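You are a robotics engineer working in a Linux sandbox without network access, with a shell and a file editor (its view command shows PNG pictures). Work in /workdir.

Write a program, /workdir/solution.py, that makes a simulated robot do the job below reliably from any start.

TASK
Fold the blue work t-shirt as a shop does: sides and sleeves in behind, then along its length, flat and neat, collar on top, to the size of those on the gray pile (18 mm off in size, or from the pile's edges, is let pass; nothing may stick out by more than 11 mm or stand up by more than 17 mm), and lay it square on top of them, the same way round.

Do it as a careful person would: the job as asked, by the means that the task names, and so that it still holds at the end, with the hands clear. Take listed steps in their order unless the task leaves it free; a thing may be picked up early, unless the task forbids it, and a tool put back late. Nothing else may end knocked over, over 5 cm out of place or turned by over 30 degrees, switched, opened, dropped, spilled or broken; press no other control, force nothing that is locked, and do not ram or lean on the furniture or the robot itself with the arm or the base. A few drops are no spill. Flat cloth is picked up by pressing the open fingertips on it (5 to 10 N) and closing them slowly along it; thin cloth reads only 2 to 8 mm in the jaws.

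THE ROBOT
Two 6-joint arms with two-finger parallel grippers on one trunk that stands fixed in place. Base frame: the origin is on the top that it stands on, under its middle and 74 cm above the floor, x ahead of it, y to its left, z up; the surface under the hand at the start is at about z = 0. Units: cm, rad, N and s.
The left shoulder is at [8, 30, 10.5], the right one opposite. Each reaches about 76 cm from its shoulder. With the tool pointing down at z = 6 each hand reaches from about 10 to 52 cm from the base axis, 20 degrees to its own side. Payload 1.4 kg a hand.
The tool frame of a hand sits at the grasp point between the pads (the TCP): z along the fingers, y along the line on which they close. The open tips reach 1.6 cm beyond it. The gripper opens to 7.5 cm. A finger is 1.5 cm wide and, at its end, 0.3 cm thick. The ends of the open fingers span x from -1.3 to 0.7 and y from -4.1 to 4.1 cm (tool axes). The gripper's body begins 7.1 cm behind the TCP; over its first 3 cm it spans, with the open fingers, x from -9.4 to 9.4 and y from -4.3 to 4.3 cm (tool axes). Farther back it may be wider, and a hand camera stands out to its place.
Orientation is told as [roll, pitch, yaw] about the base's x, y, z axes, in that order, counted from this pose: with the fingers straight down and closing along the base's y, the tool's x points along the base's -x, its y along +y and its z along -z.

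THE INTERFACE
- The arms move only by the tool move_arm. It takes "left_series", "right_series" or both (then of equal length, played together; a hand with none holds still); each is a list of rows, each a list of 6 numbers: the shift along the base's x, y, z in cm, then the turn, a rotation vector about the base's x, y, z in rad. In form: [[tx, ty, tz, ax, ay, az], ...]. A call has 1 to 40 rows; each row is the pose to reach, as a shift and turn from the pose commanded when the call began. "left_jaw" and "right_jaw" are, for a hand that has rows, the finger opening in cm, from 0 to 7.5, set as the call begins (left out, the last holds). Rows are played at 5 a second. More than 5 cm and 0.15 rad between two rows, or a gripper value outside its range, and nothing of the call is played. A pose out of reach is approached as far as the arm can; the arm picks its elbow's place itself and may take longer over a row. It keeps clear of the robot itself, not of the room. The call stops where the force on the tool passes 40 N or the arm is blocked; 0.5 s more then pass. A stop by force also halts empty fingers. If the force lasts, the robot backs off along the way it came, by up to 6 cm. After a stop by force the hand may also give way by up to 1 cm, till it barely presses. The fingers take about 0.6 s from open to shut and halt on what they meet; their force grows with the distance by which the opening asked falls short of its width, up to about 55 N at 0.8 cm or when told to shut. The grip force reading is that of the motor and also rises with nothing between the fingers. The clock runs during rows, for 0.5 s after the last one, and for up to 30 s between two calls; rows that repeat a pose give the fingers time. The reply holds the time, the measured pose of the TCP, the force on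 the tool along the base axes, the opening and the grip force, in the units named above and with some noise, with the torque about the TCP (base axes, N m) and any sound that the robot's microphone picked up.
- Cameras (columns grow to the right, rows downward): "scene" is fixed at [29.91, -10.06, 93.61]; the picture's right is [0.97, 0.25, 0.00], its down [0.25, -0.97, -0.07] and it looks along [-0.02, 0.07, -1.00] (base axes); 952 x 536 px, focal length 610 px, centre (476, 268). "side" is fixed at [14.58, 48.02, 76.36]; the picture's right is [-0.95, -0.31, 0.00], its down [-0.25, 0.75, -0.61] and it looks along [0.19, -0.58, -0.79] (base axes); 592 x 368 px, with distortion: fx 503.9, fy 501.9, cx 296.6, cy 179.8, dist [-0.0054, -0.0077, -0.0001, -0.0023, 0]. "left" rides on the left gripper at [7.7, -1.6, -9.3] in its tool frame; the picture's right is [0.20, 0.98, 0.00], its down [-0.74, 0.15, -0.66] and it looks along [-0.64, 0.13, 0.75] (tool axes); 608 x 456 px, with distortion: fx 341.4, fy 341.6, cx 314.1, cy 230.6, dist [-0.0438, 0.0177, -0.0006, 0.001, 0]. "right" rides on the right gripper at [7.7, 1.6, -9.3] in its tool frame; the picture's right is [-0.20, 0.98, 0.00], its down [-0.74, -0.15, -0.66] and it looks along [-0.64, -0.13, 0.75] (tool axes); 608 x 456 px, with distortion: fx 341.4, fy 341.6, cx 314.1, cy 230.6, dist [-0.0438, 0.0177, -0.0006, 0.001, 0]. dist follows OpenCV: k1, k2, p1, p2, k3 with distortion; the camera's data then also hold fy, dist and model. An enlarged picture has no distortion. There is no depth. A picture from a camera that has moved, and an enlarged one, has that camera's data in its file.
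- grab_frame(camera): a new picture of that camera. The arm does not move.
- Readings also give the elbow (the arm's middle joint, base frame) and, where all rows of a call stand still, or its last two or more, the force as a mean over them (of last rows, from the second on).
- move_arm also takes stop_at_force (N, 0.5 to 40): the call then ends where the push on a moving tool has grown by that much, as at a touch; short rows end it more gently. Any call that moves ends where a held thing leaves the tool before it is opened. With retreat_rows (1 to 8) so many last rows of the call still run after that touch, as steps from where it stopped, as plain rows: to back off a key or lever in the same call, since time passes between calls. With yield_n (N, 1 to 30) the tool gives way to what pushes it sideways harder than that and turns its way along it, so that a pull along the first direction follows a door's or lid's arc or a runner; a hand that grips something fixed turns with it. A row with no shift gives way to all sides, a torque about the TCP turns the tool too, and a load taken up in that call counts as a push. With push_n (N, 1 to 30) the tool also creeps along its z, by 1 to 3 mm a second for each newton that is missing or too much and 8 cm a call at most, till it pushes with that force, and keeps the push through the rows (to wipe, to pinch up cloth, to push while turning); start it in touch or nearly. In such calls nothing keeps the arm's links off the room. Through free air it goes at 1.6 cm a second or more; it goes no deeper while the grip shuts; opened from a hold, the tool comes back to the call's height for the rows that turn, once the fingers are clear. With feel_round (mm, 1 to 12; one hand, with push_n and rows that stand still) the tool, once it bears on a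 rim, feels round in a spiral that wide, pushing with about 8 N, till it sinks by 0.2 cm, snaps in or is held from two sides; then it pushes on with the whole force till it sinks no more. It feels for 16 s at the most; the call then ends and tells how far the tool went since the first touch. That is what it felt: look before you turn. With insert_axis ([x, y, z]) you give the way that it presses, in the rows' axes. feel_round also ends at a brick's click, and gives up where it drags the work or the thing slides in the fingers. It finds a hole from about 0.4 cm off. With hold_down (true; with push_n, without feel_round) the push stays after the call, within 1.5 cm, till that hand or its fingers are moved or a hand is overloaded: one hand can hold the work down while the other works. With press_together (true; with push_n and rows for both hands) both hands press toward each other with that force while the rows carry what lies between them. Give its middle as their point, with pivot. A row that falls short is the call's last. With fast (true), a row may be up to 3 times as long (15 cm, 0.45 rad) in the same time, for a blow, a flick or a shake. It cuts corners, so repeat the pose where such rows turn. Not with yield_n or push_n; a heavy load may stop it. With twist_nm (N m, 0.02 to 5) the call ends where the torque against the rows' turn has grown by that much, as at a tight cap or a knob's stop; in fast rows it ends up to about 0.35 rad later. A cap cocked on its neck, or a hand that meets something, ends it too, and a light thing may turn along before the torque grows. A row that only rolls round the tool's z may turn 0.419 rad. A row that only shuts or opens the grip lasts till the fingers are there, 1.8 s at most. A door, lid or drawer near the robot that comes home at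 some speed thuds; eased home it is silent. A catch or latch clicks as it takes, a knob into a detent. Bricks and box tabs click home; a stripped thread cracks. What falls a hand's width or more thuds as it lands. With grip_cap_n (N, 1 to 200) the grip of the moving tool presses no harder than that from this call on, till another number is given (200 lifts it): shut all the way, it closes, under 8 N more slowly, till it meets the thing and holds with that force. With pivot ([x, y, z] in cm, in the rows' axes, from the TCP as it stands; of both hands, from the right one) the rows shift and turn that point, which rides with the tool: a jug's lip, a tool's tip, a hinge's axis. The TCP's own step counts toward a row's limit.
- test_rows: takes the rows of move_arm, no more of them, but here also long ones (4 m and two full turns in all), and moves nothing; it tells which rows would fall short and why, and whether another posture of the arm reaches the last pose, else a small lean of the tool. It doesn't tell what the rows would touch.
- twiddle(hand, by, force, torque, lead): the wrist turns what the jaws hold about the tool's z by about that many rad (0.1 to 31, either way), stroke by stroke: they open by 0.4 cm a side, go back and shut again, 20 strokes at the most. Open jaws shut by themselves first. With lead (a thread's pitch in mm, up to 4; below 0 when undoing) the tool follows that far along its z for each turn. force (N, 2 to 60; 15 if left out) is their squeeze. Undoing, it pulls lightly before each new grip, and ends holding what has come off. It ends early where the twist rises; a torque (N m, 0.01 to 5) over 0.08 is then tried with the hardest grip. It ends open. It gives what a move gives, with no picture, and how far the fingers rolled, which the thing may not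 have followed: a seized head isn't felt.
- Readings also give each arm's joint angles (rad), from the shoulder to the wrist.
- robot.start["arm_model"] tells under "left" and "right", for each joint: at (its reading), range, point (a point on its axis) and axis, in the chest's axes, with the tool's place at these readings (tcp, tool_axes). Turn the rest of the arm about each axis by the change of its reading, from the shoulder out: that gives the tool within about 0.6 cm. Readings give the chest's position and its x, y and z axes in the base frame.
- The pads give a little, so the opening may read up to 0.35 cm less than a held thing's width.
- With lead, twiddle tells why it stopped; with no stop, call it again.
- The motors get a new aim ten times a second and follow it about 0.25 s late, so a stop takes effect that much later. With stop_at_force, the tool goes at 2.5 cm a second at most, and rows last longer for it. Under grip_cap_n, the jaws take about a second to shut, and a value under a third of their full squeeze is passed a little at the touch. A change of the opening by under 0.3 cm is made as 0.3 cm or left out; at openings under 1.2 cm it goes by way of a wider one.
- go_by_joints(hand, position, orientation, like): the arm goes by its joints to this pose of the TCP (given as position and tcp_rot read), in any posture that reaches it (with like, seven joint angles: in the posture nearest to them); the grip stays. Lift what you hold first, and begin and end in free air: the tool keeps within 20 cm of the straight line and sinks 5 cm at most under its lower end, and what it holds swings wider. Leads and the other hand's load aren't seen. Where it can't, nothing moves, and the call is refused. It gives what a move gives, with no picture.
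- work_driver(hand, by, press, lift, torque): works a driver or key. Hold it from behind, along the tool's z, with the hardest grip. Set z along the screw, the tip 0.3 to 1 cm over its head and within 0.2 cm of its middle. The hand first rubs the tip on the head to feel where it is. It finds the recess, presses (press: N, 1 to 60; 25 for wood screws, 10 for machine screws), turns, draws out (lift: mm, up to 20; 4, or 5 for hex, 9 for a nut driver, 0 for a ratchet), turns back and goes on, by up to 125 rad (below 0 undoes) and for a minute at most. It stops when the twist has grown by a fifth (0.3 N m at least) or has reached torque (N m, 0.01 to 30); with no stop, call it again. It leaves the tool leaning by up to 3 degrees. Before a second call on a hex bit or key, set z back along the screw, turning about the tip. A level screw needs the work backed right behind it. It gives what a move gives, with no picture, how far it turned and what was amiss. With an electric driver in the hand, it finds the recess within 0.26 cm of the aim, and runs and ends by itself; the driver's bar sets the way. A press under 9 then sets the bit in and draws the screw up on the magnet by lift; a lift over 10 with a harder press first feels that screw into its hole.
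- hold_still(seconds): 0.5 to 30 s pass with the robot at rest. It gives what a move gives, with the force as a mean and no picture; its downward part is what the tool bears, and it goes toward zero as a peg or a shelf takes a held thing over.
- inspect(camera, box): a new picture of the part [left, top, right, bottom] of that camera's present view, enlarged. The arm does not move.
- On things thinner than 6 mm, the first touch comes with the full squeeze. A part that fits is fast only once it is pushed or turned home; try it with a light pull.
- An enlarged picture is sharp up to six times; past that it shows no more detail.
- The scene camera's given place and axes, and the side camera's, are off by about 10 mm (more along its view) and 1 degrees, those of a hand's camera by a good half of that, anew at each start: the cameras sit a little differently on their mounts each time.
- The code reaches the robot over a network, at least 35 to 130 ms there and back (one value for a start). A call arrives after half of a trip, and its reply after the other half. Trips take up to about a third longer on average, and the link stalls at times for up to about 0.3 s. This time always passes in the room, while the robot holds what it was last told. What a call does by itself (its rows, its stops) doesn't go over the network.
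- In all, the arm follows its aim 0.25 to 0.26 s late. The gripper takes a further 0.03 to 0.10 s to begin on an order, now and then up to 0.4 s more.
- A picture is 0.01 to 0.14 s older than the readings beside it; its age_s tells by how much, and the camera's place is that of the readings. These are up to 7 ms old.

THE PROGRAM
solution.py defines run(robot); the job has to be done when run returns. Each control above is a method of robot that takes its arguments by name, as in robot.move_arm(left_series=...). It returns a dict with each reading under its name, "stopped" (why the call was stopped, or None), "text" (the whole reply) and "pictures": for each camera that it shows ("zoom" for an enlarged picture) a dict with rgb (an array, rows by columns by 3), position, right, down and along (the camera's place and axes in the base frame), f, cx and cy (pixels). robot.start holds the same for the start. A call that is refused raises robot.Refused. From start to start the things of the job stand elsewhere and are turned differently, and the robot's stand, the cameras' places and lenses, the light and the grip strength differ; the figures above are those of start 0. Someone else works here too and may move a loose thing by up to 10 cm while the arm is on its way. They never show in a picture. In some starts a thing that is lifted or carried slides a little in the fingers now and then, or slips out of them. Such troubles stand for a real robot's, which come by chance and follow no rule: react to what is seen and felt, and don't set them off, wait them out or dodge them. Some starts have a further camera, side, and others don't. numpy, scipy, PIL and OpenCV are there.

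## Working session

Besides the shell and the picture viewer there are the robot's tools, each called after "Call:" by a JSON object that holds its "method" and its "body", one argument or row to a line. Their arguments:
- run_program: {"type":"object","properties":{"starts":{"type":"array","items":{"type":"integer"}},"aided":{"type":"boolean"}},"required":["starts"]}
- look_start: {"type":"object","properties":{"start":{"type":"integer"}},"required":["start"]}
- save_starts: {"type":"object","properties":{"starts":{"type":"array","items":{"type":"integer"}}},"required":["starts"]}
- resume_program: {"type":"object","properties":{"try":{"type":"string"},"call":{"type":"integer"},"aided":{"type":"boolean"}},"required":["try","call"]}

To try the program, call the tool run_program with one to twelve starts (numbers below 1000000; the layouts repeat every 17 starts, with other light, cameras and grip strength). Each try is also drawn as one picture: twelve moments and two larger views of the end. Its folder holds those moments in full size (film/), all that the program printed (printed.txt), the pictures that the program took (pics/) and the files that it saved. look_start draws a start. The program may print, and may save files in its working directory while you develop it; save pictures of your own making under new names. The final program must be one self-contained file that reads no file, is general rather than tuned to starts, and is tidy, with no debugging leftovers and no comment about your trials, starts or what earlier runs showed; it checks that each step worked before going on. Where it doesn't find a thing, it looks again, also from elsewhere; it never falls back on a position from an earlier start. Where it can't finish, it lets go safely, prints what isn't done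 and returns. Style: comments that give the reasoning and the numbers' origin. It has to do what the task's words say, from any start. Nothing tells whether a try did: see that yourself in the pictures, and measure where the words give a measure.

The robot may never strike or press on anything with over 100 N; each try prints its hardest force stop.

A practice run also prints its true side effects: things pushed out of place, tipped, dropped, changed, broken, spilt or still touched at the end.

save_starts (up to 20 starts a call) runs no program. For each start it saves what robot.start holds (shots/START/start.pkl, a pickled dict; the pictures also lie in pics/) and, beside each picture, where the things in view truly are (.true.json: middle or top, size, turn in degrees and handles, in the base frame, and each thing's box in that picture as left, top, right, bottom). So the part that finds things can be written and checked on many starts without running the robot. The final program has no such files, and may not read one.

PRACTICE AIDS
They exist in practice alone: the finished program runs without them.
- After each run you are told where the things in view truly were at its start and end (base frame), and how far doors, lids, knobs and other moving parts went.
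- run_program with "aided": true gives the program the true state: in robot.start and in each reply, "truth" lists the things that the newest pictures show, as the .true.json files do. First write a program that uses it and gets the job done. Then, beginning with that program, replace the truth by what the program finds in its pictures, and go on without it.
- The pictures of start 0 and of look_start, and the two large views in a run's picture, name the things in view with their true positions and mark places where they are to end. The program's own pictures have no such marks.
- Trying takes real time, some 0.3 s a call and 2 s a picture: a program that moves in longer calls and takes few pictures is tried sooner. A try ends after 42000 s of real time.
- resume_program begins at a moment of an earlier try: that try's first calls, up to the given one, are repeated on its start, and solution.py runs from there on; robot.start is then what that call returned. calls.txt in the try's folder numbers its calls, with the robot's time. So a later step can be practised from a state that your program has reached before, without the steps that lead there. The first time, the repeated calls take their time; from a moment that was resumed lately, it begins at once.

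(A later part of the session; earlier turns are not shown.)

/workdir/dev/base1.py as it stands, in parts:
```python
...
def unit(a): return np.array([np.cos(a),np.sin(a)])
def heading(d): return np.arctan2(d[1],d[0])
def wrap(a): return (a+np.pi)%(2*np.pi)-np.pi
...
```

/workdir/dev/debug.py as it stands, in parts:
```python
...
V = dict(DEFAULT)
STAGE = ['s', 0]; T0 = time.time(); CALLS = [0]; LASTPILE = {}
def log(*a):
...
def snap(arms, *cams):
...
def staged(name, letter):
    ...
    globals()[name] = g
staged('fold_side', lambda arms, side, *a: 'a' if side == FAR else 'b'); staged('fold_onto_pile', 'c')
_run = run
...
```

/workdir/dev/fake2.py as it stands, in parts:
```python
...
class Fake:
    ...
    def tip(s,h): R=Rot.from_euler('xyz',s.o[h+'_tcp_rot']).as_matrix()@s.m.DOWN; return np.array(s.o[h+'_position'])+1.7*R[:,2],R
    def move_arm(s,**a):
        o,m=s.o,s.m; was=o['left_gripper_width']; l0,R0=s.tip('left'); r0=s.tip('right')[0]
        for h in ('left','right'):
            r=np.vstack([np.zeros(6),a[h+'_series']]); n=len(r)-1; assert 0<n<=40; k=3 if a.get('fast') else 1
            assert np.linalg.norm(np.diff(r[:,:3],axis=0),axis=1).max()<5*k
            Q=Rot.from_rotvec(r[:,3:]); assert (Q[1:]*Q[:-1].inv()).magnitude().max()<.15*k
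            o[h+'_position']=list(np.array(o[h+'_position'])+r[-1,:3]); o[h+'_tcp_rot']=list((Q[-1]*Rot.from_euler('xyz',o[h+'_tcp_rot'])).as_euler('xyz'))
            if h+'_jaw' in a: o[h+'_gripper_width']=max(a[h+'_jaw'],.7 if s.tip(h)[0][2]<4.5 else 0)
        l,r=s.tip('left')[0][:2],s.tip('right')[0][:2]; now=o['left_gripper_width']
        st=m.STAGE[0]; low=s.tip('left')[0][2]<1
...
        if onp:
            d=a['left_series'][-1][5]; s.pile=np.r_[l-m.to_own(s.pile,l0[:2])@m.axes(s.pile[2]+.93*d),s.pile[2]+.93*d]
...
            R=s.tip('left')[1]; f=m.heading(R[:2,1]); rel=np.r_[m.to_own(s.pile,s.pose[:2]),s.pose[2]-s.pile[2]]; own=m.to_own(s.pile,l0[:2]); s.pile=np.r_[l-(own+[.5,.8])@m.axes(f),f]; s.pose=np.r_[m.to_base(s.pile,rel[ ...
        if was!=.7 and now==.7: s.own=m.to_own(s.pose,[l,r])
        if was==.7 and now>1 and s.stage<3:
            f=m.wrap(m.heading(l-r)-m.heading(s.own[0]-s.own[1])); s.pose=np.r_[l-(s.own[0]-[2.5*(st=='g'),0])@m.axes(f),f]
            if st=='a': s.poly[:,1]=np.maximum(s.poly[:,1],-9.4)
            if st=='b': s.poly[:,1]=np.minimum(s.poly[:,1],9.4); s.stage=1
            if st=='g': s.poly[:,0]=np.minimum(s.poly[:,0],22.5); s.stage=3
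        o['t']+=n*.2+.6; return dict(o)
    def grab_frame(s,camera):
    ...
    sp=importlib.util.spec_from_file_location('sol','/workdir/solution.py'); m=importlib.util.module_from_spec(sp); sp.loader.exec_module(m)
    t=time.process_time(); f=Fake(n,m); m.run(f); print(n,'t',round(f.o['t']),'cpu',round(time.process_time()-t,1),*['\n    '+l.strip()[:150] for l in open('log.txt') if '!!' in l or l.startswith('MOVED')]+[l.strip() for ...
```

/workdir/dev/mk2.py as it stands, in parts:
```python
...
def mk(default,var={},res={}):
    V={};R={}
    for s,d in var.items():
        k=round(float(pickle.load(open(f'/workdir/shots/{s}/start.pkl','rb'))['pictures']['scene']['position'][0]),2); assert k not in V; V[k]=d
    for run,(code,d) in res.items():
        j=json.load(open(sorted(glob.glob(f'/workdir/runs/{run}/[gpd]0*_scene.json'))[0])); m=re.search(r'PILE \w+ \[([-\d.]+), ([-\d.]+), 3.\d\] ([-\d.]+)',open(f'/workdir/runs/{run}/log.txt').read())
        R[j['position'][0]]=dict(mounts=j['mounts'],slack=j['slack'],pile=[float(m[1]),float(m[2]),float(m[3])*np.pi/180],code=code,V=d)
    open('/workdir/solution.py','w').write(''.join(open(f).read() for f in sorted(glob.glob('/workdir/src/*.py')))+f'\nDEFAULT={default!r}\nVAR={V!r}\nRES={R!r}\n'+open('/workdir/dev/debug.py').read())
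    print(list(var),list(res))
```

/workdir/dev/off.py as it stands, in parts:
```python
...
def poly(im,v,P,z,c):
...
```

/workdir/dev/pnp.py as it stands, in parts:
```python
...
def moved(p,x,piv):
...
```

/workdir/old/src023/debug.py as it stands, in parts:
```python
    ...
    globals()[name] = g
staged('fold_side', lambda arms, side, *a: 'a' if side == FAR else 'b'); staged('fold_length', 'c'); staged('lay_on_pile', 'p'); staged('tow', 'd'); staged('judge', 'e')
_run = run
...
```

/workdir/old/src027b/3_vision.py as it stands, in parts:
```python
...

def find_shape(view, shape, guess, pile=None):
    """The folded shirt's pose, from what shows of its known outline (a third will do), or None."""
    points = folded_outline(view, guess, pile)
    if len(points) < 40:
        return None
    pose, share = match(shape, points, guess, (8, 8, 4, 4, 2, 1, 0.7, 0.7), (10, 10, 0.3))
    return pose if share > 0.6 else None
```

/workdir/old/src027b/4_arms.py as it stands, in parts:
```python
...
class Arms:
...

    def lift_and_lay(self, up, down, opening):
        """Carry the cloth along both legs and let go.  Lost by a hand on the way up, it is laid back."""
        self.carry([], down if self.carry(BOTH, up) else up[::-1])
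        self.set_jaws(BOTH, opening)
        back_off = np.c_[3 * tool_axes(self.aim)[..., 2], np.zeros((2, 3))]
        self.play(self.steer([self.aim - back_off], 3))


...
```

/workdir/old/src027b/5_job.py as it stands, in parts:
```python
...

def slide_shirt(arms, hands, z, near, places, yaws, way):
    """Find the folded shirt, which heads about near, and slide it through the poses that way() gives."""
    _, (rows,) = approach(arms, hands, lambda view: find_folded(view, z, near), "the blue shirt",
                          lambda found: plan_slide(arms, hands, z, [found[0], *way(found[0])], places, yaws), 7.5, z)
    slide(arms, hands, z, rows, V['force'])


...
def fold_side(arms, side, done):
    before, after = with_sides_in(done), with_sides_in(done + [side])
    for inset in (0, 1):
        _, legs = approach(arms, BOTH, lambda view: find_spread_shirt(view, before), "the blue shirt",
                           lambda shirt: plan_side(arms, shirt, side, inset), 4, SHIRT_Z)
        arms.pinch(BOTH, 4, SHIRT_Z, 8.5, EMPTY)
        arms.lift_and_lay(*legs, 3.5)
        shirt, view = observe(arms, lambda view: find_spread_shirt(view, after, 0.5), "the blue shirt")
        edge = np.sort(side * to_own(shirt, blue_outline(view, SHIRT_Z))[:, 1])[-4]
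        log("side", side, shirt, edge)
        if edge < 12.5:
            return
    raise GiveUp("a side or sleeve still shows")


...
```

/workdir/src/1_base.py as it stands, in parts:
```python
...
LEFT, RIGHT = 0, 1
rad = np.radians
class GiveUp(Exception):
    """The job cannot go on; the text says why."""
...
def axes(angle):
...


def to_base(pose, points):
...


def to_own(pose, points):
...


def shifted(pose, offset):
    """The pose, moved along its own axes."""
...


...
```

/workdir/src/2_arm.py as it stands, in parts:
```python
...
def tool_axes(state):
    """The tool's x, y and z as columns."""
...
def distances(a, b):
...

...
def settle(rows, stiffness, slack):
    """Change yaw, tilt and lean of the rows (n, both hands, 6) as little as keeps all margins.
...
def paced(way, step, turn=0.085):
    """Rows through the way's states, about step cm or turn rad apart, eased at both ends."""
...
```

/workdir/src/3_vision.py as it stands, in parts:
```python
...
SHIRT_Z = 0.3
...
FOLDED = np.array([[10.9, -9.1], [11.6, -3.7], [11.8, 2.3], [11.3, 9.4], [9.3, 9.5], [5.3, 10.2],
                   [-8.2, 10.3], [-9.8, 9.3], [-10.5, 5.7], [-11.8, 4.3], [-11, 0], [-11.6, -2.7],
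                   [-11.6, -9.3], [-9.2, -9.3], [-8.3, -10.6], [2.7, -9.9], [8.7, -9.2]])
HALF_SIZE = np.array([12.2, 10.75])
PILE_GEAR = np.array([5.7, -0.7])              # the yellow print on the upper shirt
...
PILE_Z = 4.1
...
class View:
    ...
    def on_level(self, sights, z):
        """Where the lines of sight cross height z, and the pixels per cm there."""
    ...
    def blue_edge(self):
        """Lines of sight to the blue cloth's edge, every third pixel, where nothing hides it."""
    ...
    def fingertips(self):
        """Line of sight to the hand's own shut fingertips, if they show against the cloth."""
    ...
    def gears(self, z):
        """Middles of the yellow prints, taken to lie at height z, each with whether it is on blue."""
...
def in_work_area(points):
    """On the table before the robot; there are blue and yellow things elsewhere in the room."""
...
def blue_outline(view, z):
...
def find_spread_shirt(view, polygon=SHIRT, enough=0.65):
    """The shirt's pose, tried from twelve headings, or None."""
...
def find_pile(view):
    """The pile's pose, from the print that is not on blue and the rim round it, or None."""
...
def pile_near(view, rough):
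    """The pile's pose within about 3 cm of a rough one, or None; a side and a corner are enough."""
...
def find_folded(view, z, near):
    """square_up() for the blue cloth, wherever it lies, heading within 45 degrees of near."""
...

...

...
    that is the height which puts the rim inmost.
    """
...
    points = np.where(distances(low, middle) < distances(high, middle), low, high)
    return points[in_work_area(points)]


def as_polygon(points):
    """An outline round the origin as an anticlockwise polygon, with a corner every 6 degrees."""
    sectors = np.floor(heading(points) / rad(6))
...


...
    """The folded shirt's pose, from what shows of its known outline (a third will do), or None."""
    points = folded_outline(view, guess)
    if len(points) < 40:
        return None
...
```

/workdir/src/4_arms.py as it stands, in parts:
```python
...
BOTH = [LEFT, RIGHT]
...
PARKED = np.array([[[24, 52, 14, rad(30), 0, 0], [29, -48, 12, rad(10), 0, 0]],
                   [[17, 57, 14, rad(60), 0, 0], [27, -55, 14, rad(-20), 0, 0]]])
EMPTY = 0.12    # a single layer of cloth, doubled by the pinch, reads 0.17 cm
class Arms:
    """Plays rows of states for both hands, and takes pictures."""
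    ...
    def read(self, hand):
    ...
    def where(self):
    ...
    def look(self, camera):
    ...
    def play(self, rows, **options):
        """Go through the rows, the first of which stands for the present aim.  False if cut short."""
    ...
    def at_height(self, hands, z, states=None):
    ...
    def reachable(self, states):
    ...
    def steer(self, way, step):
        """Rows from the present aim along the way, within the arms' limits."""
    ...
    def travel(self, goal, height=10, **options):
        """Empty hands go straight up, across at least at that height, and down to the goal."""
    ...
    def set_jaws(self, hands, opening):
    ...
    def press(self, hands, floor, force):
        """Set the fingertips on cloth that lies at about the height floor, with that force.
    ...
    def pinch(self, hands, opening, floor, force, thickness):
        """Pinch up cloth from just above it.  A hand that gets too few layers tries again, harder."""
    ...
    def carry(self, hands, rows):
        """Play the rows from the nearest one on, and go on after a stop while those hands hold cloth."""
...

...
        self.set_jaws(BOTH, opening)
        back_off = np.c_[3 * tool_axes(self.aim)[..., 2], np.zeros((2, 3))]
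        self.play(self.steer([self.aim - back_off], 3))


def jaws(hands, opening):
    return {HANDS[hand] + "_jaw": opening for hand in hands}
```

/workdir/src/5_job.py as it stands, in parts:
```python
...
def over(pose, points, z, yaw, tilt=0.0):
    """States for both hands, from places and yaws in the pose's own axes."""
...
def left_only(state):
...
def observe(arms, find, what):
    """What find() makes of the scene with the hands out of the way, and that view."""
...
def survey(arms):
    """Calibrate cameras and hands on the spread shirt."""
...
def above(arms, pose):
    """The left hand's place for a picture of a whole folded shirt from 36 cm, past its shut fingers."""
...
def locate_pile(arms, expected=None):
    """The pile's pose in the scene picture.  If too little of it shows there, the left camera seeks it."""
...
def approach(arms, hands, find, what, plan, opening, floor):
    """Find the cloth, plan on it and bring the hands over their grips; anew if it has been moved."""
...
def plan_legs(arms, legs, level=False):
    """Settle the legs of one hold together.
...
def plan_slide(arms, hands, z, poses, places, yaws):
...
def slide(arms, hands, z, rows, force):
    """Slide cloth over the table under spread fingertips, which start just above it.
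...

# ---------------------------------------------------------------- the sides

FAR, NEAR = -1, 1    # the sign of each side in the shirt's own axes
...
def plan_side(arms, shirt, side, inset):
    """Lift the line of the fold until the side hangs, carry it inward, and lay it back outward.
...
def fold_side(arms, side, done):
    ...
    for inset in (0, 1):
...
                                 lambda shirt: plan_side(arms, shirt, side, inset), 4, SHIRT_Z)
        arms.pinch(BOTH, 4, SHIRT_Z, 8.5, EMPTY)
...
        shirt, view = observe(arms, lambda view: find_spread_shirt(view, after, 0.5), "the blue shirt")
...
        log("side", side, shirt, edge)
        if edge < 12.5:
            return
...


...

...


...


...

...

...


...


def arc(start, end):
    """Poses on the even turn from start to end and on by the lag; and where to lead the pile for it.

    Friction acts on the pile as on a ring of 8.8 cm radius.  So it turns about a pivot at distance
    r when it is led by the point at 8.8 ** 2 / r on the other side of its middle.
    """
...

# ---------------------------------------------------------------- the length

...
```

```bash
cd /workdir; cp -r src old/src027b; python3 - <<'E'
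s=open('src/5_job.py').read()
head=s[:s.index('# ---------------------------------------------------------------- the length')]
# slide_shirt is only used for the turn now
a=head.index('def slide_shirt'); b=head.index('# ---------------------------------------------------------------- the sides')
head=head[:a]+head[b:]
head=head.replace('''        edge = np.sort(side * to_own(shirt, blue_outline(view, SHIRT_Z))[:, 1])[-4]
''','''        across = to_own(shirt, blue_outline(view, SHIRT_Z))[:, 1]
        edge = max(np.sort(folded * across)[-4] for folded in done + [side])
''')
tail='''# ---------------------------------------------------------------- strip and pile side by side
# A folded shirt that hangs from one hand falls open, and only the left hand reaches the pile.  So
# the pile is fetched to where both hands reach it, the last fold is laid on it, and it is put back.

STRIP_Z = 0.6
LAG = 0.8    # by which the soft joints leave a slid thing short


def find_strip(view):
    return find_folded(view, STRIP_Z, 0.1)


def turn_strip(arms, home):
    """Turn the strip to point away from the robot, before the right arm and clear of the pile."""
    goal = np.array([V['S'][0], min(V['S'][1], home[1] - 35), rad(V['S'][2])])

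    def plan(strip):    # the collar passes outside the right arm's foot
        pose = strip[0]
        halfway = [max(goal[0], 33), (pose[1] + goal[1]) / 2, (pose[2] + goal[2]) / 2]
        return plan_slide(arms, BOTH, STRIP_Z, [pose, halfway, goal], [[12, 0], [-10, 0]], rad([-90, 10]))

    _, (rows,) = approach(arms, BOTH, lambda view: find_folded(view, STRIP_Z, np.pi / 2), "the narrowed shirt",
                          plan, 7.5, STRIP_Z)
    slide(arms, BOTH, STRIP_Z, rows, 6)


def beside(strip, home):
    """The pile's place for the last fold: 2.5 cm left of the strip, as straight below home as the hands reach."""
    pose, (left, _, _), _ = strip
    angle = rad(V['ph'])
    place = np.array([np.clip(home[0] + (home[1] - 11) * np.tan((angle + home[2]) / 2), *V['px']), 0, angle])
    rim = to_own(pose, to_base(place, FOLDED))
    return place + [0, np.max(np.polyval(left, rim[:, 0]) + 2.5 - rim[:, 1]) / np.cos(pose[2]), 0]


def arc(start, end):
    """Poses on the even turn from start to end and on by the lag; and where to lead the pile for it.

    Friction acts on the pile as on a ring of 8.8 cm radius.  So it turns about a pivot at distance
    r when it is led by the point at 8.8 ** 2 / r on the other side of its middle.
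    """
    turn, chord = wrap(end[2] - start[2]) + 1e-6, end[:2] - start[:2]
    length = np.linalg.norm(chord) + 1e-6
    shares = np.linspace(0, 1 + LAG / max(length, 2), 7)
    places = length * np.sin(shares * turn / 2) / np.sin(turn / 2) * unit(heading(chord) + (shares - 1) * turn / 2).T
    lead = np.clip(8.8 ** 2 * turn / length, -6, 6) * unit(heading(chord) - start[2] - (turn + np.pi) / 2)
    return start + np.c_[places.T, shares * turn], lead


def slide_pile(arms, pile, goal):
    """Slide the pile under the left hand's fingertips.  False if it no longer lies where it was seen."""
    poses, lead = arc(pile, goal)
    (rows,) = plan_slide(arms, [LEFT], PILE_Z, poses, lead, 0)
    arms.travel(arms.at_height([LEFT], PILE_Z + 4, rows[0]), **jaws([LEFT], 7.5))
    misses = [np.linalg.norm(to_own(pile, gear) - PILE_GEAR) for gear, _ in arms.look("left").gears(PILE_Z)]
    log("gears", misses)
    if 3.5 < min(misses, default=0) < 14:
        return False
    slide(arms, [LEFT], PILE_Z, rows, 8)
    return True


def fetch_pile(arms, places):
    """Bring the pile beside the strip.  places holds its home, and gets each later pose added."""
    for _ in range(4):
        strip, view = observe(arms, find_strip, "the narrowed shirt")
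        goal = beside(strip, places[0])
        if len(places) > 1:
            seen = find_pile(view)
            places[-1] = locate_pile(arms, places[-1]) if seen is None else seen
            miss = places[-1] - goal
            log("BESIDE", goal, miss * [1, 1, 57.3], "strip", strip[0])
            if abs(miss[0]) < 2.5 and -1.3 < miss[1] < 2.5 and abs(miss[2]) < rad(12):
                return
        if slide_pile(arms, places[-1], goal):
            places.append(goal)
        else:
            places[-1] = locate_pile(arms)
    raise GiveUp("the pile doesn't come within reach of both hands")


# ---------------------------------------------------------------- the length

def across_strip(pose, across, path):
    """States for both hands; each row of the path is forward, up, apart, and degrees of tilt and lean."""
    return [over(pose, np.c_[[on, on], across + [apart, -apart]], z, rad([-90, 90]), rad([tilt, -tilt]))
            + [0, 0, 0, 0, 0, rad(lean)] for on, z, apart, tilt, lean in path]


def grips_across(strip):
    left, right, _ = strip[1]
    return np.array([left[1] - V['inset'], right[1] + V['inset']])


def plan_lift(arms, strip):
    """Lift the strip by its middle until both halves hang free, above the height of the pile."""
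    path = V['up']
    way = across_strip(shifted(strip[0], [V['at'], 0]), grips_across(strip), path)
    return plan_legs(arms, [paced(way, 2.8, 0.12)])


def plan_lay(arms, strip, pile):
    """Let the hanging ends meet the pile's back edge, and lay both halves forward from there."""
    path = V['down']
    rows = paced([arms.aim, *across_strip(shifted(pile, V['bias']), grips_across(strip), path)], V['v2'], 0.12)
    stiffness = np.tile([3, 0.3, 0.6], (len(rows), 2, 1))
    stiffness[0], stiffness[-4:] = 1e4, 3
    return settle(rows, stiffness, arms.slack)


def fold_length(arms, places):
    """Fold the strip in half, onto the pile."""
    for _ in range(3):
        strip, (up,) = approach(arms, BOTH, find_strip, "the narrowed shirt",
                                lambda strip: plan_lift(arms, strip), 6, STRIP_Z)
        log("strip", strip[0], 2 * strip[2], strip[1])
        if strip[2] < 21:
            break
        arms.pinch(BOTH, 6, 0.5, 8, 0.3)
        held = arms.carry(BOTH, up)
        if held:
            # The hands hide part of the pile now, so this look only tells whether it has been moved.
            seen = pile_near(arms.look("scene"), places[-1])
            log("AGAIN", None if seen is None else (seen - places[-1]) * [1, 1, 57.3])
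            if seen is not None and np.linalg.norm(seen[:2] - places[-1][:2]) > 1.2:
                places.append(seen)
            rows = plan_lay(arms, strip, places[-1])
            if V.get('split'):
                k = np.linalg.norm((rows[:, :, :2].mean(1) - to_base(places[-1], [V['split'], 0])), axis=1).argmin()
                arms.carry([], rows[:k + 1]); snap(arms, "scene", "side", "left", "right"); rows = rows[k:]
            arms.carry([], rows)
            snap(arms, "scene", "side", "left", "right")
        else:
            arms.carry([], up[::-1])
        arms.let_go(4)
        if held:
            return
    raise GiveUp("the shirt slips from the fingers")


def left_over(pose, x, y, z, yaw):
    return left_only(over(pose, [x, y], z, yaw)[LEFT])


def pat(arms, pile):
    """Press the fold flat, where the pinches have left it standing."""
    for x, y, yaw, force in V['pats']:
        arms.travel(settle([left_over(pile, x, y, 9.5, rad(yaw))], [3, 1e4, 0.3], arms.slack)[0], 9.5, **jaws([LEFT], 7.5))
        arms.press([LEFT], 5.2, force)
        arms.play(arms.steer([arms.at_height([LEFT], 10)], 2.5))
        snap(arms, "scene")


def outline_on(view, pile):
    """The outline of the shirt on the pile, in the pile's axes; None unless it shows all round."""
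    points = to_own(pile, folded_outline(view, pile))
    return as_polygon(points) if len(np.unique(np.floor(heading(points) / rad(20)))) >= 16 else None


def edges_off(outline):
    """By how much the shirt's back, right, front and left edges stand out beyond the pile's."""
    return np.r_[-outline.min(0), outline.max(0)] - np.tile(HALF_SIZE, 2)


# ---------------------------------------------------------------- the pile's way home

def next_stop(pile, home):
    """The end of the next push.  Pushed on its right side, the pile can only go to its own left.

    A long way is made of two arcs that join smoothly.  The last arc can't mend both place and
    heading, so it goes by the place while that is far and by the heading when it is near.
    """
    chord = home[:2] - pile[:2]
    length, veer, turn = np.linalg.norm(chord), wrap(heading(chord) - np.pi / 2 - pile[2]), wrap(home[2] - pile[2])
    if length > 20:
        length, turn = length / 2 / np.cos(turn / 4), 2 * veer - turn / 2
    else:
        turn += np.clip((2 * veer - turn) * length ** 2 / (length ** 2 + 12 ** 2), -0.25, 0.25)
        length *= np.cos(veer - turn / 2)
    return np.r_[pile[:2] + length * unit(pile[2] + (np.pi + turn) / 2), pile[2] + turn], length


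def push_pile(arms, pile, goal):
    """Push the pile by its right side, with both fingers just above the table and leaning away from it."""
    poses, lead = arc(pile, goal)

    def outside_of(pose, gap, z):
        state = left_over(pose, 0.6 * lead[0] - 0.5, -HALF_SIZE[1] - 0.5 - gap, z, -np.pi / 2)
        return state + [[0, 0, 0, 0, 0, rad(-15)], [0] * 6]

    way = [outside_of(pile, 2.8, 2), outside_of(pile, 2.3, 0.9), *(outside_of(pose, 0, 0.9) for pose in poses),
           outside_of(poses[-1], 2, 1.5), outside_of(poses[-1], 2.8, 6)]
    (rows,) = plan_legs(arms, [paced(way, 1.7)], True)
    arms.travel(rows[0], 12, **jaws([LEFT], 7.5))
    arms.carry([], rows)


def put_back(arms, pile, home, outline):
    """Push the pile home; the outline of the shirt on top, if there is one, tells where it has got to."""
    def find(view, expected):
        return pile_near(view, expected) if outline is None else find_shape(view, outline, expected)

    for _ in range(4):
        goal, length = next_stop(pile, home)
        if length < 2:
            break
        push_pile(arms, pile, goal)
        arms.travel(arms.reachable(PARKED[1]), 13, **jaws([LEFT], 0))
        pile = find(arms.look("scene"), goal)
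        if pile is None:
            arms.travel(above(arms, goal), 13)
            pile = find(arms.look("left"), goal)
        if pile is None:
            return False
        log("BACK", goal, to_own(goal, pile[:2]), np.degrees(pile[2] - goal[2]), "home", to_own(home, pile[:2]), np.degrees(pile[2] - home[2]))
    return np.linalg.norm(pile[:2] - home[:2]) < 5 and abs(wrap(pile[2] - home[2])) < rad(30)


# ---------------------------------------------------------------- the job

def fold_onto_pile(arms):
    places, outline = [locate_pile(arms)], None
    turn_strip(arms, places[0])
    try:
        STAGE[:] = ['q', 0]
        fetch_pile(arms, places)
        STAGE[:] = ['g', 0]
        fold_length(arms, places)
        STAGE[:] = ['e', 0]
        observe(arms, lambda view: 1, "")
        snap(arms, "side")
        pat(arms, places[-1])
        outline, _ = observe(arms, lambda view: outline_on(view, places[-1]), "the shirt on the pile")
        log("JUDGE", edges_off(outline))
        snap(arms, "side")
    finally:
        STAGE[:] = ['f', 0]
        if len(places) > 1 and not put_back(arms, places[-1], places[0], outline):
            raise GiveUp("the pile isn't seen to be back in its place")
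    arms.travel(above(arms, places[0]), 13)
    snap(arms, "left")
    if abs(edges_off(outline)).max() > 1.8:
        raise GiveUp("an edge of the shirt is %.1f cm off the pile's" % abs(edges_off(outline)).max())


def run(robot):
    arms = Arms(robot)
    to_do = ["folding the sides in", "folding the shirt along its length", "laying it square on the pile"]
    try:
        survey(arms)
        fold_side(arms, FAR, [])
        fold_side(arms, NEAR, [FAR])
        to_do.pop(0)
        fold_onto_pile(arms)
        print("Done: the folded shirt lies on the pile.")
    except (GiveUp, robot.Refused) as reason:
        print("Not done: %s (%s)." % (", ".join(to_do), reason))
    try:
        arms.set_jaws(BOTH, 5)
        arms.travel(arms.reachable(PARKED[1]), 14)
    except (GiveUp, robot.Refused) as reason:
        print("The hands are open but not parked (%s)." % reason)
'''
open('src/5_job.py','w').write(head+tail)

s=open('src/4_arms.py').read()
a=s.index('    def lift_and_lay'); b=s.index('def jaws(')
s=s[:a]+'''    def let_go(self, opening):
        """Open both hands and draw the fingers out along their own length."""
        self.set_jaws(BOTH, opening)
        back_off = np.c_[3 * tool_axes(self.aim)[..., 2], np.zeros((2, 3))]
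        self.play(self.steer([self.aim - back_off], 3))


'''+s[b:]
open('src/4_arms.py','w').write(s)

s=open('src/5_job.py').read()
s=s.replace('''        _, legs = approach(arms, BOTH, lambda view: find_spread_shirt(view, before), "the blue shirt",
                           lambda shirt: plan_side(arms, shirt, side, inset), 4, SHIRT_Z)
        arms.pinch(BOTH, 4, SHIRT_Z, 8.5, EMPTY)
        arms.lift_and_lay(*legs, 3.5)
''','''        _, (up, down) = approach(arms, BOTH, lambda view: find_spread_shirt(view, before), "the blue shirt",
                                 lambda shirt: plan_side(arms, shirt, side, inset), 4, SHIRT_Z)
        arms.pinch(BOTH, 4, SHIRT_Z, 8.5, EMPTY)
        arms.carry([], down if arms.carry(BOTH, up) else up[::-1])    # if a hand has lost it, it is laid back
        arms.let_go(3.5)
''')
open('src/5_job.py','w').write(s)

s=open('src/3_vision.py').read()
a=s.index('def folded_outline'); b=s.index('def as_polygon')
s=s[:a]+'''def folded_outline(view, pile):
    """The outline of the shirt that lies on the pile, which is near that pose.

    The camera sees its lowest layer on the near side and its highest on the far side; either way
    that is the height which puts the rim inmost.
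    """
    sights, middle = view.blue_edge(), pile[None, :2]
    low, high = (view.on_level(sights, PILE_Z + layer)[0] for layer in (0.5, 1.9))
    points = np.where(distances(low, middle) < distances(high, middle), low, high)
    return points[in_work_area(points)]


'''+s[b:]
s=s.replace('def find_shape(view, shape, guess, pile=None):','def find_shape(view, shape, guess):').replace('folded_outline(view, guess, pile)','folded_outline(view, guess)')
open('src/3_vision.py','w').write(s)

s=open('dev/debug.py').read()
s=s.replace("staged('fold_length', 'c'); staged('lay_on_pile', 'p')","staged('fold_onto_pile', 'c')")
open('dev/debug.py','w').write(s)

s=open('dev/fake2.py').read()
a=s.index("        onp=st in"); b=s.index("        o['t']+=n*.2")
s=s[:a]+'''        onp=st=='q' and np.linalg.norm(l0[:2]-s.pile[:2])<16 and s.tip('left')[0][2]<4.6 and l0[2]<4.6 and n>2 and np.linalg.norm(l-l0[:2])>1
        if now>7 and low and l0[2]<1 and n>2 and st=='c':
            f=s.pose[2]+m.wrap(m.heading(l-r)-m.heading(l0[:2]-r0[:2])); s.pose=np.r_[l-m.to_own(s.pose,l0[:2])@m.axes(f),f]
        if onp:
            d=a['left_series'][-1][5]; s.pile=np.r_[l-m.to_own(s.pile,l0[:2])@m.axes(s.pile[2]+.93*d),s.pile[2]+.93*d]
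        if st=='f' and now>7 and n>3 and l0[2]<6 and 4<s.tip('left')[0][2]<7:
            R=s.tip('left')[1]; f=m.heading(R[:2,1]); rel=np.r_[m.to_own(s.pile,s.pose[:2]),s.pose[2]-s.pile[2]]; own=m.to_own(s.pile,l0[:2]); s.pile=np.r_[l-(own+[.5,.8])@m.axes(f),f]; s.pose=np.r_[m.to_base(s.pile,rel[:2]),f+rel[2]]
        if was!=.7 and now==.7: s.own=m.to_own(s.pose,[l,r])
        if was==.7 and now>1 and s.stage<3:
            f=m.wrap(m.heading(l-r)-m.heading(s.own[0]-s.own[1])); s.pose=np.r_[l-(s.own[0]-[2.5*(st=='g'),0])@m.axes(f),f]
            if st=='a': s.poly[:,1]=np.maximum(s.poly[:,1],-9.4)
            if st=='b': s.poly[:,1]=np.minimum(s.poly[:,1],9.4); s.stage=1
            if st=='g': s.poly[:,0]=np.minimum(s.poly[:,0],22.5); s.stage=3
'''+s[b:]
s=s.replace("max(a[h+'_jaw'],.7 if s.tip(h)[0][2]<4.5 else 0)","max(a[h+'_jaw'],.7 if s.tip(h)[0][2]<4.5 else 0)")
s=s.replace("if l.startswith('JUDGE')][:1])","if l.startswith(('JUDGE','BACK','BESIDE','AGAIN'))],sep='\\n  ')")
open('dev/fake2.py','w').write(s)
E
cat > /tmp/mk.py <<'E'
import sys; sys.path.insert(0,'/workdir/dev'); from mk2 import mk
def up(h=28,b=-13): return [[0,.5,0,0,14],[-2,6,0,0,14],[-6,13,0,0,14],[b+3,19,0,-7,22],[b,25,0,-15,22],[b-.4,h,0,-15,22]]
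def down(d=0,z=0,e=0,t=-25):
    return [[-17+d,28.3+z,0,-15,22],[-14+d,27.7+z,0,-15,22],[-8.3+d,24.1+z,0,-15,22],[-.3+d,15.6+z/2,0,-20,14],[5.7+d/2,9.1,0,t,14],[7.7,7.1+e,.2,t,14],[9.7,6.3+e,.3,t,14]]
A=[(9.5,4,0,6),(9.5,-4,0,6),(9.5,0,0,6),(7.5,4,0,6),(7.5,-4,0,6)]
B=[(8,4,0,6),(8,-4,0,6),(10.5,4,0,6),(10.5,-4,0,6),(10.5,0,0,6)]
C=[(9.5,2,0,6),(9.5,-2,0,6),(9.5,5,0,6),(9.5,-5,0,6),(6,0,0,6)]
D=dict(half=(8.8,9.15,9.4),S=(36.2,-13.4,3),ph=-3,px=(35,38),inset=2.2,at=0.4,up=up(),down=down(),bias=(0,0),v2=2.6,pats=A)
H1=(8.8,8.7,8.9); H2=(9.2,8.7,8.9)
VAR={0:dict(split=-8),1:dict(pats=B),2:dict(pats=C,px=(35,40)),3:dict(half=H1),4:dict(half=H1,pats=B,down=down(-1.5)),5:dict(half=H1,pats=C,split=-8),
     6:dict(down=down(-1.5),pats=B),8:dict(half=H2,px=(35,40)),10:dict(half=H2,pats=B,down=down(1)),14:dict(half=H2,pats=C,down=down(0,1.5),up=up(29.5)),15:dict(down=down(1),px=(35,36)),16:dict(half=H1,down=down(-1.5),pats=C)}
if __name__=='__main__':
    mk(D,VAR,{})
E
cp /tmp/mk.py dev/mk028.py; python3 /tmp/mk.py; timeout 550 python3 dev/fake2.py 0 2 3 8
```

```text
[0, 1, 2, 3, 4, 5, 6, 8, 10, 14, 15, 16] []
Done: the folded shirt lies on the pile.
0
  t
  186
  cpu
  7.2
  BESIDE [38.    8.8  -0.05] [-0.1  -0.65 -0.26] strip [ 36.13 -13.45   0.05]
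  AGAIN [0.01 0.01 0.01]
  JUDGE [ 0.4  -1.29 -1.05 -1.19]
  BACK [40.41 22.84 -0.28] [-0.37 -0.07] -0.22996098373526364 home [ -1.16 -14.91] -6.244141755252409
  BACK [43.65 37.38 -0.2 ] [-0.71  0.21] 0.529323623241655 home [-0.84  0.24] -1.0801698659812813
Done: the folded shirt lies on the pile.
2
  t
  187
  cpu
  7.6
  BESIDE [40.    8.91 -0.05] [-0.25 -0.65  0.38] strip [ 36.   -13.48   0.06]
  AGAIN [-0.01 -0.01  0.08]
  JUDGE [ 0.49 -1.46 -0.96 -1.08]
  BACK [44.57 22.62 -0.6 ] [-0.42 -0.18] -1.6600348215536724 home [ -5.79 -14.02] -43.04166828995105
  BACK [48.09 37.34  0.1 ] [0.46 0.15] -2.523466221166886 home [0.37 0.17] -3.635365416089238
Done: the folded shirt lies on the pile.
3
  t
  170
  cpu
  7.2
  BESIDE [38.    8.68 -0.05] [-0.17 -0.75 -0.42] strip [ 36.03 -13.59   0.05]
  AGAIN [0.06 0.02 0.02]
  JUDGE [ 0.49 -1.44 -1.21 -1.08]
  BACK [42.   24.57 -0.43] [-0.35 -0.09] -0.6627161187445001 home [-1.15 -0.02] -11.480135072344181
Done: the folded shirt lies on the pile.
8
  t
  187
  cpu
  7.4
  BESIDE [40.    8.92 -0.05] [-0.32 -0.78  1.47] strip [ 36.05 -13.47   0.05]
  AGAIN [ 0.05  0.   -0.04]
  JUDGE [ 0.53 -1.42 -1.12 -1.07]
  BACK [44.23 24.41 -0.52] [-0.39 -0.12] -0.7537764901129475 home [ -8.47 -14.54] -58.510726269577866
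  BACK [44.39 41.32  0.47] [-0.86  0.06] 2.4027223683728898 home [-0.94  0.13] 1.116068696534112
```

```bash
cd /workdir; sed -i 's/left_over(pile, x, y, 9.5, rad(yaw))\], \[3, 1e4, 0.3\], arms.slack)\[0\], 9.5,/left_over(pile, x, y, 10, rad(yaw))], [3, 1e4, 0.3], arms.slack)[0], 10,/' src/5_job.py; python3 /tmp/mk.py; cp -r src old/src028; grep -n "10, rad(yaw)" solution.py
```

```text
[0, 1, 2, 3, 4, 5, 6, 8, 10, 14, 15, 16] []
1058:        arms.travel(settle([left_over(pile, x, y, 10, rad(yaw))], [3, 1e4, 0.3], arms.slack)[0], 10, **jaws([LEFT], 7.5))
```

Call:
{"method": "run_program", "body": {
  "starts": [0,1,2,3,4,5,6,8,10,14,15,16],
  "aided": true
}}

```text
start 0: the program ran to its end; ended at 203 s after 124 calls; force stops 0; side effects: none; picture: runs/028_start0/film.png
truly, at the start (base frame, cm): blue work t-shirt middle [35.4, -9.2, 0.2], its own corners (two of the hem, then the upper outer ends) [[45.9, 20.8, 0.2], [10.8, 10.8, 0.3], [12.5, -28.9, 0.3], [65.3, -13.8, 0.3]], the middle of its top edge [41.6, -30.7, 0.2], 100% lying open; folded gray t-shirt middle [43.9, 37.5, 3.1], turned 80.0 degrees; folded gray t-shirt middle [43.0, 37.9, 1.0], turned 78.0 degrees; white wash tub middle [7.0, -56.0, 3.5], turned 90.0 degrees
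truly, at the end (base frame, cm): blue work t-shirt middle [44.4, 37.0, 5.5], its own corners (two of the hem, then the upper outer ends) [[31.8, 35.0, 4.6], [36.2, 48.0, 4.7], [37.2, 37.1, 4.6], [40.2, 41.0, 4.9]], the middle of its top edge [32.5, 38.4, 4.5], 29% lying open; white wash tub middle [7.0, -56.0, 3.5], turned 90.0 degrees; folded gray t-shirt middle [44.4, 37.4, 3.1], turned 83.0 degrees; folded gray t-shirt middle [43.5, 37.9, 1.0], turned 80.0 degrees
Done: the folded shirt lies on the pile.

start 1: the program ran to its end; ended at 204 s after 119 calls; force stops 0; side effects: none; picture: runs/028_start1/film.png
truly, at the start (base frame, cm): blue work t-shirt middle [33.9, -8.8, 0.2], its own corners (two of the hem, then the upper outer ends) [[42.9, 21.7, 0.2], [8.3, 10.0, 0.3], [11.9, -29.5, 0.3], [63.9, -12.0, 0.3]], the middle of its top edge [41.0, -30.0, 0.2], 100% lying open; folded gray t-shirt middle [43.7, 41.5, 3.1], turned 109.0 degrees; folded gray t-shirt middle [42.8, 40.2, 1.0], turned 106.0 degrees; white wash tub middle [7.0, -56.0, 3.5], turned 90.0 degrees
truly, at the end (base frame, cm): blue work t-shirt middle [43.3, 42.3, 5.4], its own corners (two of the hem, then the upper outer ends) [[34.0, 34.9, 4.4], [31.9, 44.9, 4.9], [36.0, 38.9, 5.3], [37.8, 44.3, 5.3]], the middle of its top edge [32.1, 38.8, 4.2], 28% lying open; white wash tub middle [7.0, -56.0, 3.5], turned 90.0 degrees; folded gray t-shirt middle [43.6, 41.6, 3.1], turned 112.0 degrees; folded gray t-shirt middle [42.7, 40.8, 1.0], turned 109.0 degrees
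Done: the folded shirt lies on the pile.

start 2: the program ran to its end; ended at 207 s after 119 calls; force stops 0; side effects: none; picture: runs/028_start2/film.png
truly, at the start (base frame, cm): blue work t-shirt middle [38.2, -10.4, 0.2], its own corners (two of the hem, then the upper outer ends) [[52.4, 18.0, 0.2], [16.4, 12.6, 0.3], [13.0, -27.0, 0.3], [67.2, -18.9, 0.3]], the middle of its top edge [41.5, -32.5, 0.2], 100% lying open; folded gray t-shirt middle [48.3, 37.5, 3.1], turned 97.0 degrees; folded gray t-shirt middle [47.1, 36.5, 1.0], turned 94.0 degrees; white wash tub middle [7.0, -56.0, 3.5], turned 90.0 degrees
truly, at the end (base frame, cm): blue work t-shirt middle [48.6, 35.7, 5.5], its own corners (two of the hem, then the upper outer ends) [[39.3, 24.5, 3.7], [38.2, 43.5, 6.2], [40.1, 35.3, 5.3], [41.4, 36.3, 4.7]], the middle of its top edge [36.9, 34.6, 3.8], 28% lying open; white wash tub middle [7.0, -56.0, 3.5], turned 90.0 degrees; folded gray t-shirt middle [48.8, 36.6, 3.1], turned 98.0 degrees; folded gray t-shirt middle [47.5, 35.6, 1.0], turned 95.0 degrees
Not done: folding the shirt along its length, laying it square on the pile (an edge of the shirt is 2.2 cm off the pile's).

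start 3: the program ran to its end; ended at 191 s after 115 calls; force stops 0; side effects: none; picture: runs/028_start3/film.png
truly, at the start (base frame, cm): blue work t-shirt middle [34.2, -31.6, 0.2], its own corners (two of the hem, then the upper outer ends) [[46.8, -2.5, 0.2], [11.1, -9.9, 0.3], [9.9, -49.6, 0.3], [63.6, -38.4, 0.3]], the middle of its top edge [38.7, -53.5, 0.2], 100% lying open; folded gray t-shirt middle [42.9, 24.5, 3.1], turned 76.0 degrees; folded gray t-shirt middle [42.0, 24.6, 1.0], turned 73.0 degrees
truly, at the end (base frame, cm): blue work t-shirt middle [43.5, 23.5, 5.6], its own corners (two of the hem, then the upper outer ends) [[34.6, 23.2, 4.5], [36.2, 35.2, 4.7], [35.9, 25.0, 6.9], [38.9, 30.2, 5.7]], the middle of its top edge [35.1, 30.6, 4.7], 27% lying open; white wash tub middle [7.0, -76.0, 3.5], turned 90.0 degrees; folded gray t-shirt middle [42.4, 23.7, 3.1], turned 64.0 degrees
Done: the folded shirt lies on the pile.

start 4: the program ran to its end; ended at 200 s after 119 calls; force stops 0; side effects: none; picture: runs/028_start4/film.png
truly, at the start (base frame, cm): blue work t-shirt middle [36.7, -12.1, 0.2], its own corners (two of the hem, then the upper outer ends) [[48.0, 17.6, 0.2], [12.6, 8.6, 0.3], [13.3, -31.1, 0.3], [66.4, -17.6, 0.3]], the middle of its top edge [42.3, -33.8, 0.2], 100% lying open; folded gray t-shirt middle [45.8, 37.7, 3.1], turned 83.0 degrees; folded gray t-shirt middle [44.9, 38.1, 1.0], turned 80.0 degrees; white wash tub middle [7.0, -56.0, 3.5], turned 90.0 degrees
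truly, at the end (base frame, cm): blue work t-shirt middle [46.6, 35.6, 5.5], its own corners (two of the hem, then the upper outer ends) [[36.1, 34.3, 4.9], [36.0, 42.8, 4.6], [40.2, 31.7, 5.9], [41.7, 40.6, 5.8]], the middle of its top edge [34.9, 36.5, 4.3], 26% lying open; white wash tub middle [7.0, -56.0, 3.5], turned 90.0 degrees; folded gray t-shirt middle [46.2, 36.1, 3.1], turned 83.0 degrees; folded gray t-shirt middle [45.3, 36.6, 1.0], turned 80.0 degrees
Done: the folded shirt lies on the pile.

start 5: the program ran to its end; ended at 206 s after 124 calls; force stops 0; side effects: none; picture: runs/028_start5/film.png
truly, at the start (base frame, cm): blue work t-shirt middle [35.9, -9.4, 0.2], its own corners (two of the hem, then the upper outer ends) [[46.1, 20.7, 0.2], [11.1, 10.5, 0.3], [13.0, -29.2, 0.2], [65.7, -13.9, 0.3]], the middle of its top edge [42.1, -30.9, 0.2], 100% lying open; folded gray t-shirt middle [41.1, 38.7, 3.1], turned 102.0 degrees; folded gray t-shirt middle [40.0, 37.4, 1.0], turned 99.0 degrees; white wash tub middle [7.0, -56.0, 3.5], turned 90.0 degrees
truly, at the end (base frame, cm): blue work t-shirt middle [42.2, 37.7, 5.4], its own corners (two of the hem, then the upper outer ends) [[34.8, 30.3, 6.7], [30.0, 41.6, 6.0], [36.1, 32.8, 5.6], [35.7, 38.5, 4.6]], the middle of its top edge [31.0, 34.0, 4.3], 27% lying open; white wash tub middle [7.0, -56.0, 3.5], turned 90.0 degrees; folded gray t-shirt middle [42.1, 37.5, 3.1], turned 107.0 degrees; folded gray t-shirt middle [40.9, 37.0, 1.0], turned 107.0 degrees
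Done: the folded shirt lies on the pile.

start 6: the program ran to its end; ended at 177 s after 115 calls; force stops 0; side effects: none; picture: runs/028_start6/film.png
truly, at the start (base frame, cm): blue work t-shirt middle [36.0, -31.0, 0.2], its own corners (two of the hem, then the upper outer ends) [[50.5, -2.8, 0.2], [14.4, -7.8, 0.3], [10.6, -47.3, 0.3], [64.9, -39.8, 0.3]], the middle of its top edge [39.1, -53.2, 0.2], 100% lying open; folded gray t-shirt middle [37.7, 22.2, 3.1], turned 69.0 degrees; folded gray t-shirt middle [36.7, 21.9, 1.0], turned 66.0 degrees
truly, at the end (base frame, cm): blue work t-shirt middle [37.9, 20.9, 5.8], its own corners (two of the hem, then the upper outer ends) [[24.9, 19.0, 4.9], [31.7, 29.5, 5.2], [28.7, 21.6, 5.7], [34.9, 25.6, 6.3]], the middle of its top edge [27.6, 27.4, 4.3], 28% lying open; white wash tub middle [7.0, -76.0, 3.5], turned 90.0 degrees; folded gray t-shirt middle [37.7, 21.7, 3.1], turned 64.0 degrees; folded gray t-shirt middle [36.7, 21.3, 1.0], turned 62.0 degrees
Done: the folded shirt lies on the pile.

start 8: the program ran to its end; ended at 203 s after 119 calls; force stops 0; side effects: none; picture: runs/028_start8/film.png
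truly, at the start (base frame, cm): blue work t-shirt middle [36.9, -7.3, 0.2], its own corners (two of the hem, then the upper outer ends) [[50.5, 21.4, 0.2], [14.5, 15.2, 0.3], [11.9, -24.4, 0.3], [66.0, -15.2, 0.3]], the middle of its top edge [40.6, -29.4, 0.2], 100% lying open; folded gray t-shirt middle [44.6, 41.4, 3.1], turned 118.0 degrees; folded gray t-shirt middle [44.0, 40.6, 1.0], turned 116.0 degrees; white wash tub middle [7.0, -56.0, 3.5], turned 90.0 degrees
truly, at the end (base frame, cm): blue work t-shirt middle [45.7, 40.3, 5.6], its own corners (two of the hem, then the upper outer ends) [[38.4, 29.4, 4.5], [35.5, 40.6, 4.7], [40.1, 34.1, 5.8], [41.1, 38.2, 5.9]], the middle of its top edge [35.8, 33.4, 4.3], 28% lying open; white wash tub middle [7.0, -56.0, 3.5], turned 90.0 degrees; folded gray t-shirt middle [45.1, 40.4, 3.1], turned 121.0 degrees; folded gray t-shirt middle [44.5, 39.7, 1.0], turned 119.0 degrees
Done: the folded shirt lies on the pile.

start 10: the program ran to its end; ended at 197 s after 119 calls; force stops 0; side effects: none; picture: runs/028_start10/film.png
truly, at the start (base frame, cm): blue work t-shirt middle [37.6, -11.6, 0.2], its own corners (two of the hem, then the upper outer ends) [[50.2, 17.5, 0.2], [14.5, 10.2, 0.3], [13.3, -29.5, 0.3], [67.0, -18.5, 0.3]], the middle of its top edge [42.1, -33.5, 0.2], 100% lying open; folded gray t-shirt middle [36.2, 38.5, 3.1], turned 68.0 degrees; folded gray t-shirt middle [35.1, 38.1, 1.0], turned 65.0 degrees
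truly, at the end (base frame, cm): blue work t-shirt middle [37.8, 37.9, 5.5], its own corners (two of the hem, then the upper outer ends) [[23.0, 35.7, 5.4], [30.2, 45.2, 4.8], [29.8, 40.0, 5.3], [32.9, 42.5, 6.0]], the middle of its top edge [26.5, 41.3, 4.6], 28% lying open; white wash tub middle [7.0, -61.0, 3.5], turned 90.0 degrees; folded gray t-shirt middle [36.6, 38.4, 3.1], turned 68.0 degrees; folded gray t-shirt middle [35.7, 38.2, 1.0], turned 65.0 degrees
Done: the folded shirt lies on the pile.

start 14: the program ran to its end; ended at 206 s after 119 calls; force stops 0; side effects: none; picture: runs/028_start14/film.png
truly, at the start (base frame, cm): blue work t-shirt middle [34.1, -9.9, 0.2], its own corners (two of the hem, then the upper outer ends) [[43.1, 20.6, 0.2], [8.5, 8.9, 0.3], [12.1, -30.6, 0.3], [64.1, -13.1, 0.3]], the middle of its top edge [41.2, -31.1, 0.2], 100% lying open; folded gray t-shirt middle [46.9, 41.0, 3.1], turned 76.0 degrees; folded gray t-shirt middle [46.0, 41.2, 1.0], turned 74.0 degrees; white wash tub middle [7.0, -56.0, 3.5], turned 90.0 degrees
truly, at the end (base frame, cm): blue work t-shirt middle [47.5, 39.5, 5.5], its own corners (two of the hem, then the upper outer ends) [[36.7, 35.8, 4.6], [42.9, 49.8, 4.6], [39.5, 41.8, 4.2], [42.1, 43.2, 4.7]], the middle of its top edge [35.2, 40.3, 4.2], 29% lying open; white wash tub middle [7.0, -56.0, 3.5], turned 90.0 degrees; folded gray t-shirt middle [46.3, 40.5, 1.0], turned 76.0 degrees
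Not done: folding the shirt along its length, laying it square on the pile (an edge of the shirt is 2.0 cm off the pile's).

start 15: the program ran to its end; ended at 213 s after 119 calls; force stops 0; side effects: none; picture: runs/028_start15/film.png
truly, at the start (base frame, cm): blue work t-shirt middle [37.8, -10.6, 0.2], its own corners (two of the hem, then the upper outer ends) [[52.6, 17.5, 0.2], [16.4, 12.8, 0.3], [12.2, -26.7, 0.3], [66.7, -19.6, 0.3]], the middle of its top edge [40.7, -32.8, 0.2], 100% lying open; folded gray t-shirt middle [47.3, 43.0, 3.1], turned 85.0 degrees; folded gray t-shirt middle [46.4, 43.1, 1.0], turned 82.0 degrees; white wash tub middle [7.0, -56.0, 3.5], turned 90.0 degrees
truly, at the end (base frame, cm): blue work t-shirt middle [47.0, 41.4, 5.4], its own corners (two of the hem, then the upper outer ends) [[35.2, 34.5, 4.2], [37.4, 47.9, 5.6], [38.4, 40.1, 4.7], [41.2, 44.7, 5.2]], the middle of its top edge [35.4, 41.3, 4.1], 28% lying open; white wash tub middle [7.0, -56.0, 3.5], turned 90.0 degrees; folded gray t-shirt middle [47.3, 41.5, 3.1], turned 88.0 degrees; folded gray t-shirt middle [46.4, 41.5, 1.0], turned 85.0 degrees
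Done: the folded shirt lies on the pile.

start 16: the program ran to its end; ended at 205 s after 119 calls; force stops 0; side effects: none; picture: runs/028_start16/film.png
truly, at the start (base frame, cm): blue work t-shirt middle [37.5, -7.6, 0.2], its own corners (two of the hem, then the upper outer ends) [[52.5, 20.3, 0.2], [16.3, 16.0, 0.3], [11.8, -23.4, 0.3], [66.3, -16.9, 0.3]], the middle of its top edge [40.2, -29.8, 0.2], 100% lying open; folded gray t-shirt middle [42.9, 43.2, 3.1], turned 116.0 degrees; folded gray t-shirt middle [42.2, 42.4, 1.0], turned 113.0 degrees; white wash tub middle [7.0, -56.0, 3.5], turned 90.0 degrees
truly, at the end (base frame, cm): blue work t-shirt middle [43.6, 43.2, 5.5], its own corners (two of the hem, then the upper outer ends) [[35.8, 31.5, 4.4], [33.0, 41.8, 5.0], [38.5, 36.7, 5.8], [36.3, 44.1, 6.1]], the middle of its top edge [33.5, 37.1, 4.2], 27% lying open; white wash tub middle [7.0, -56.0, 3.5], turned 90.0 degrees; folded gray t-shirt middle [43.9, 42.6, 3.1], turned 121.0 degrees; folded gray t-shirt middle [43.3, 41.9, 1.0], turned 119.0 degrees
Done: the folded shirt lies on the pile.
```

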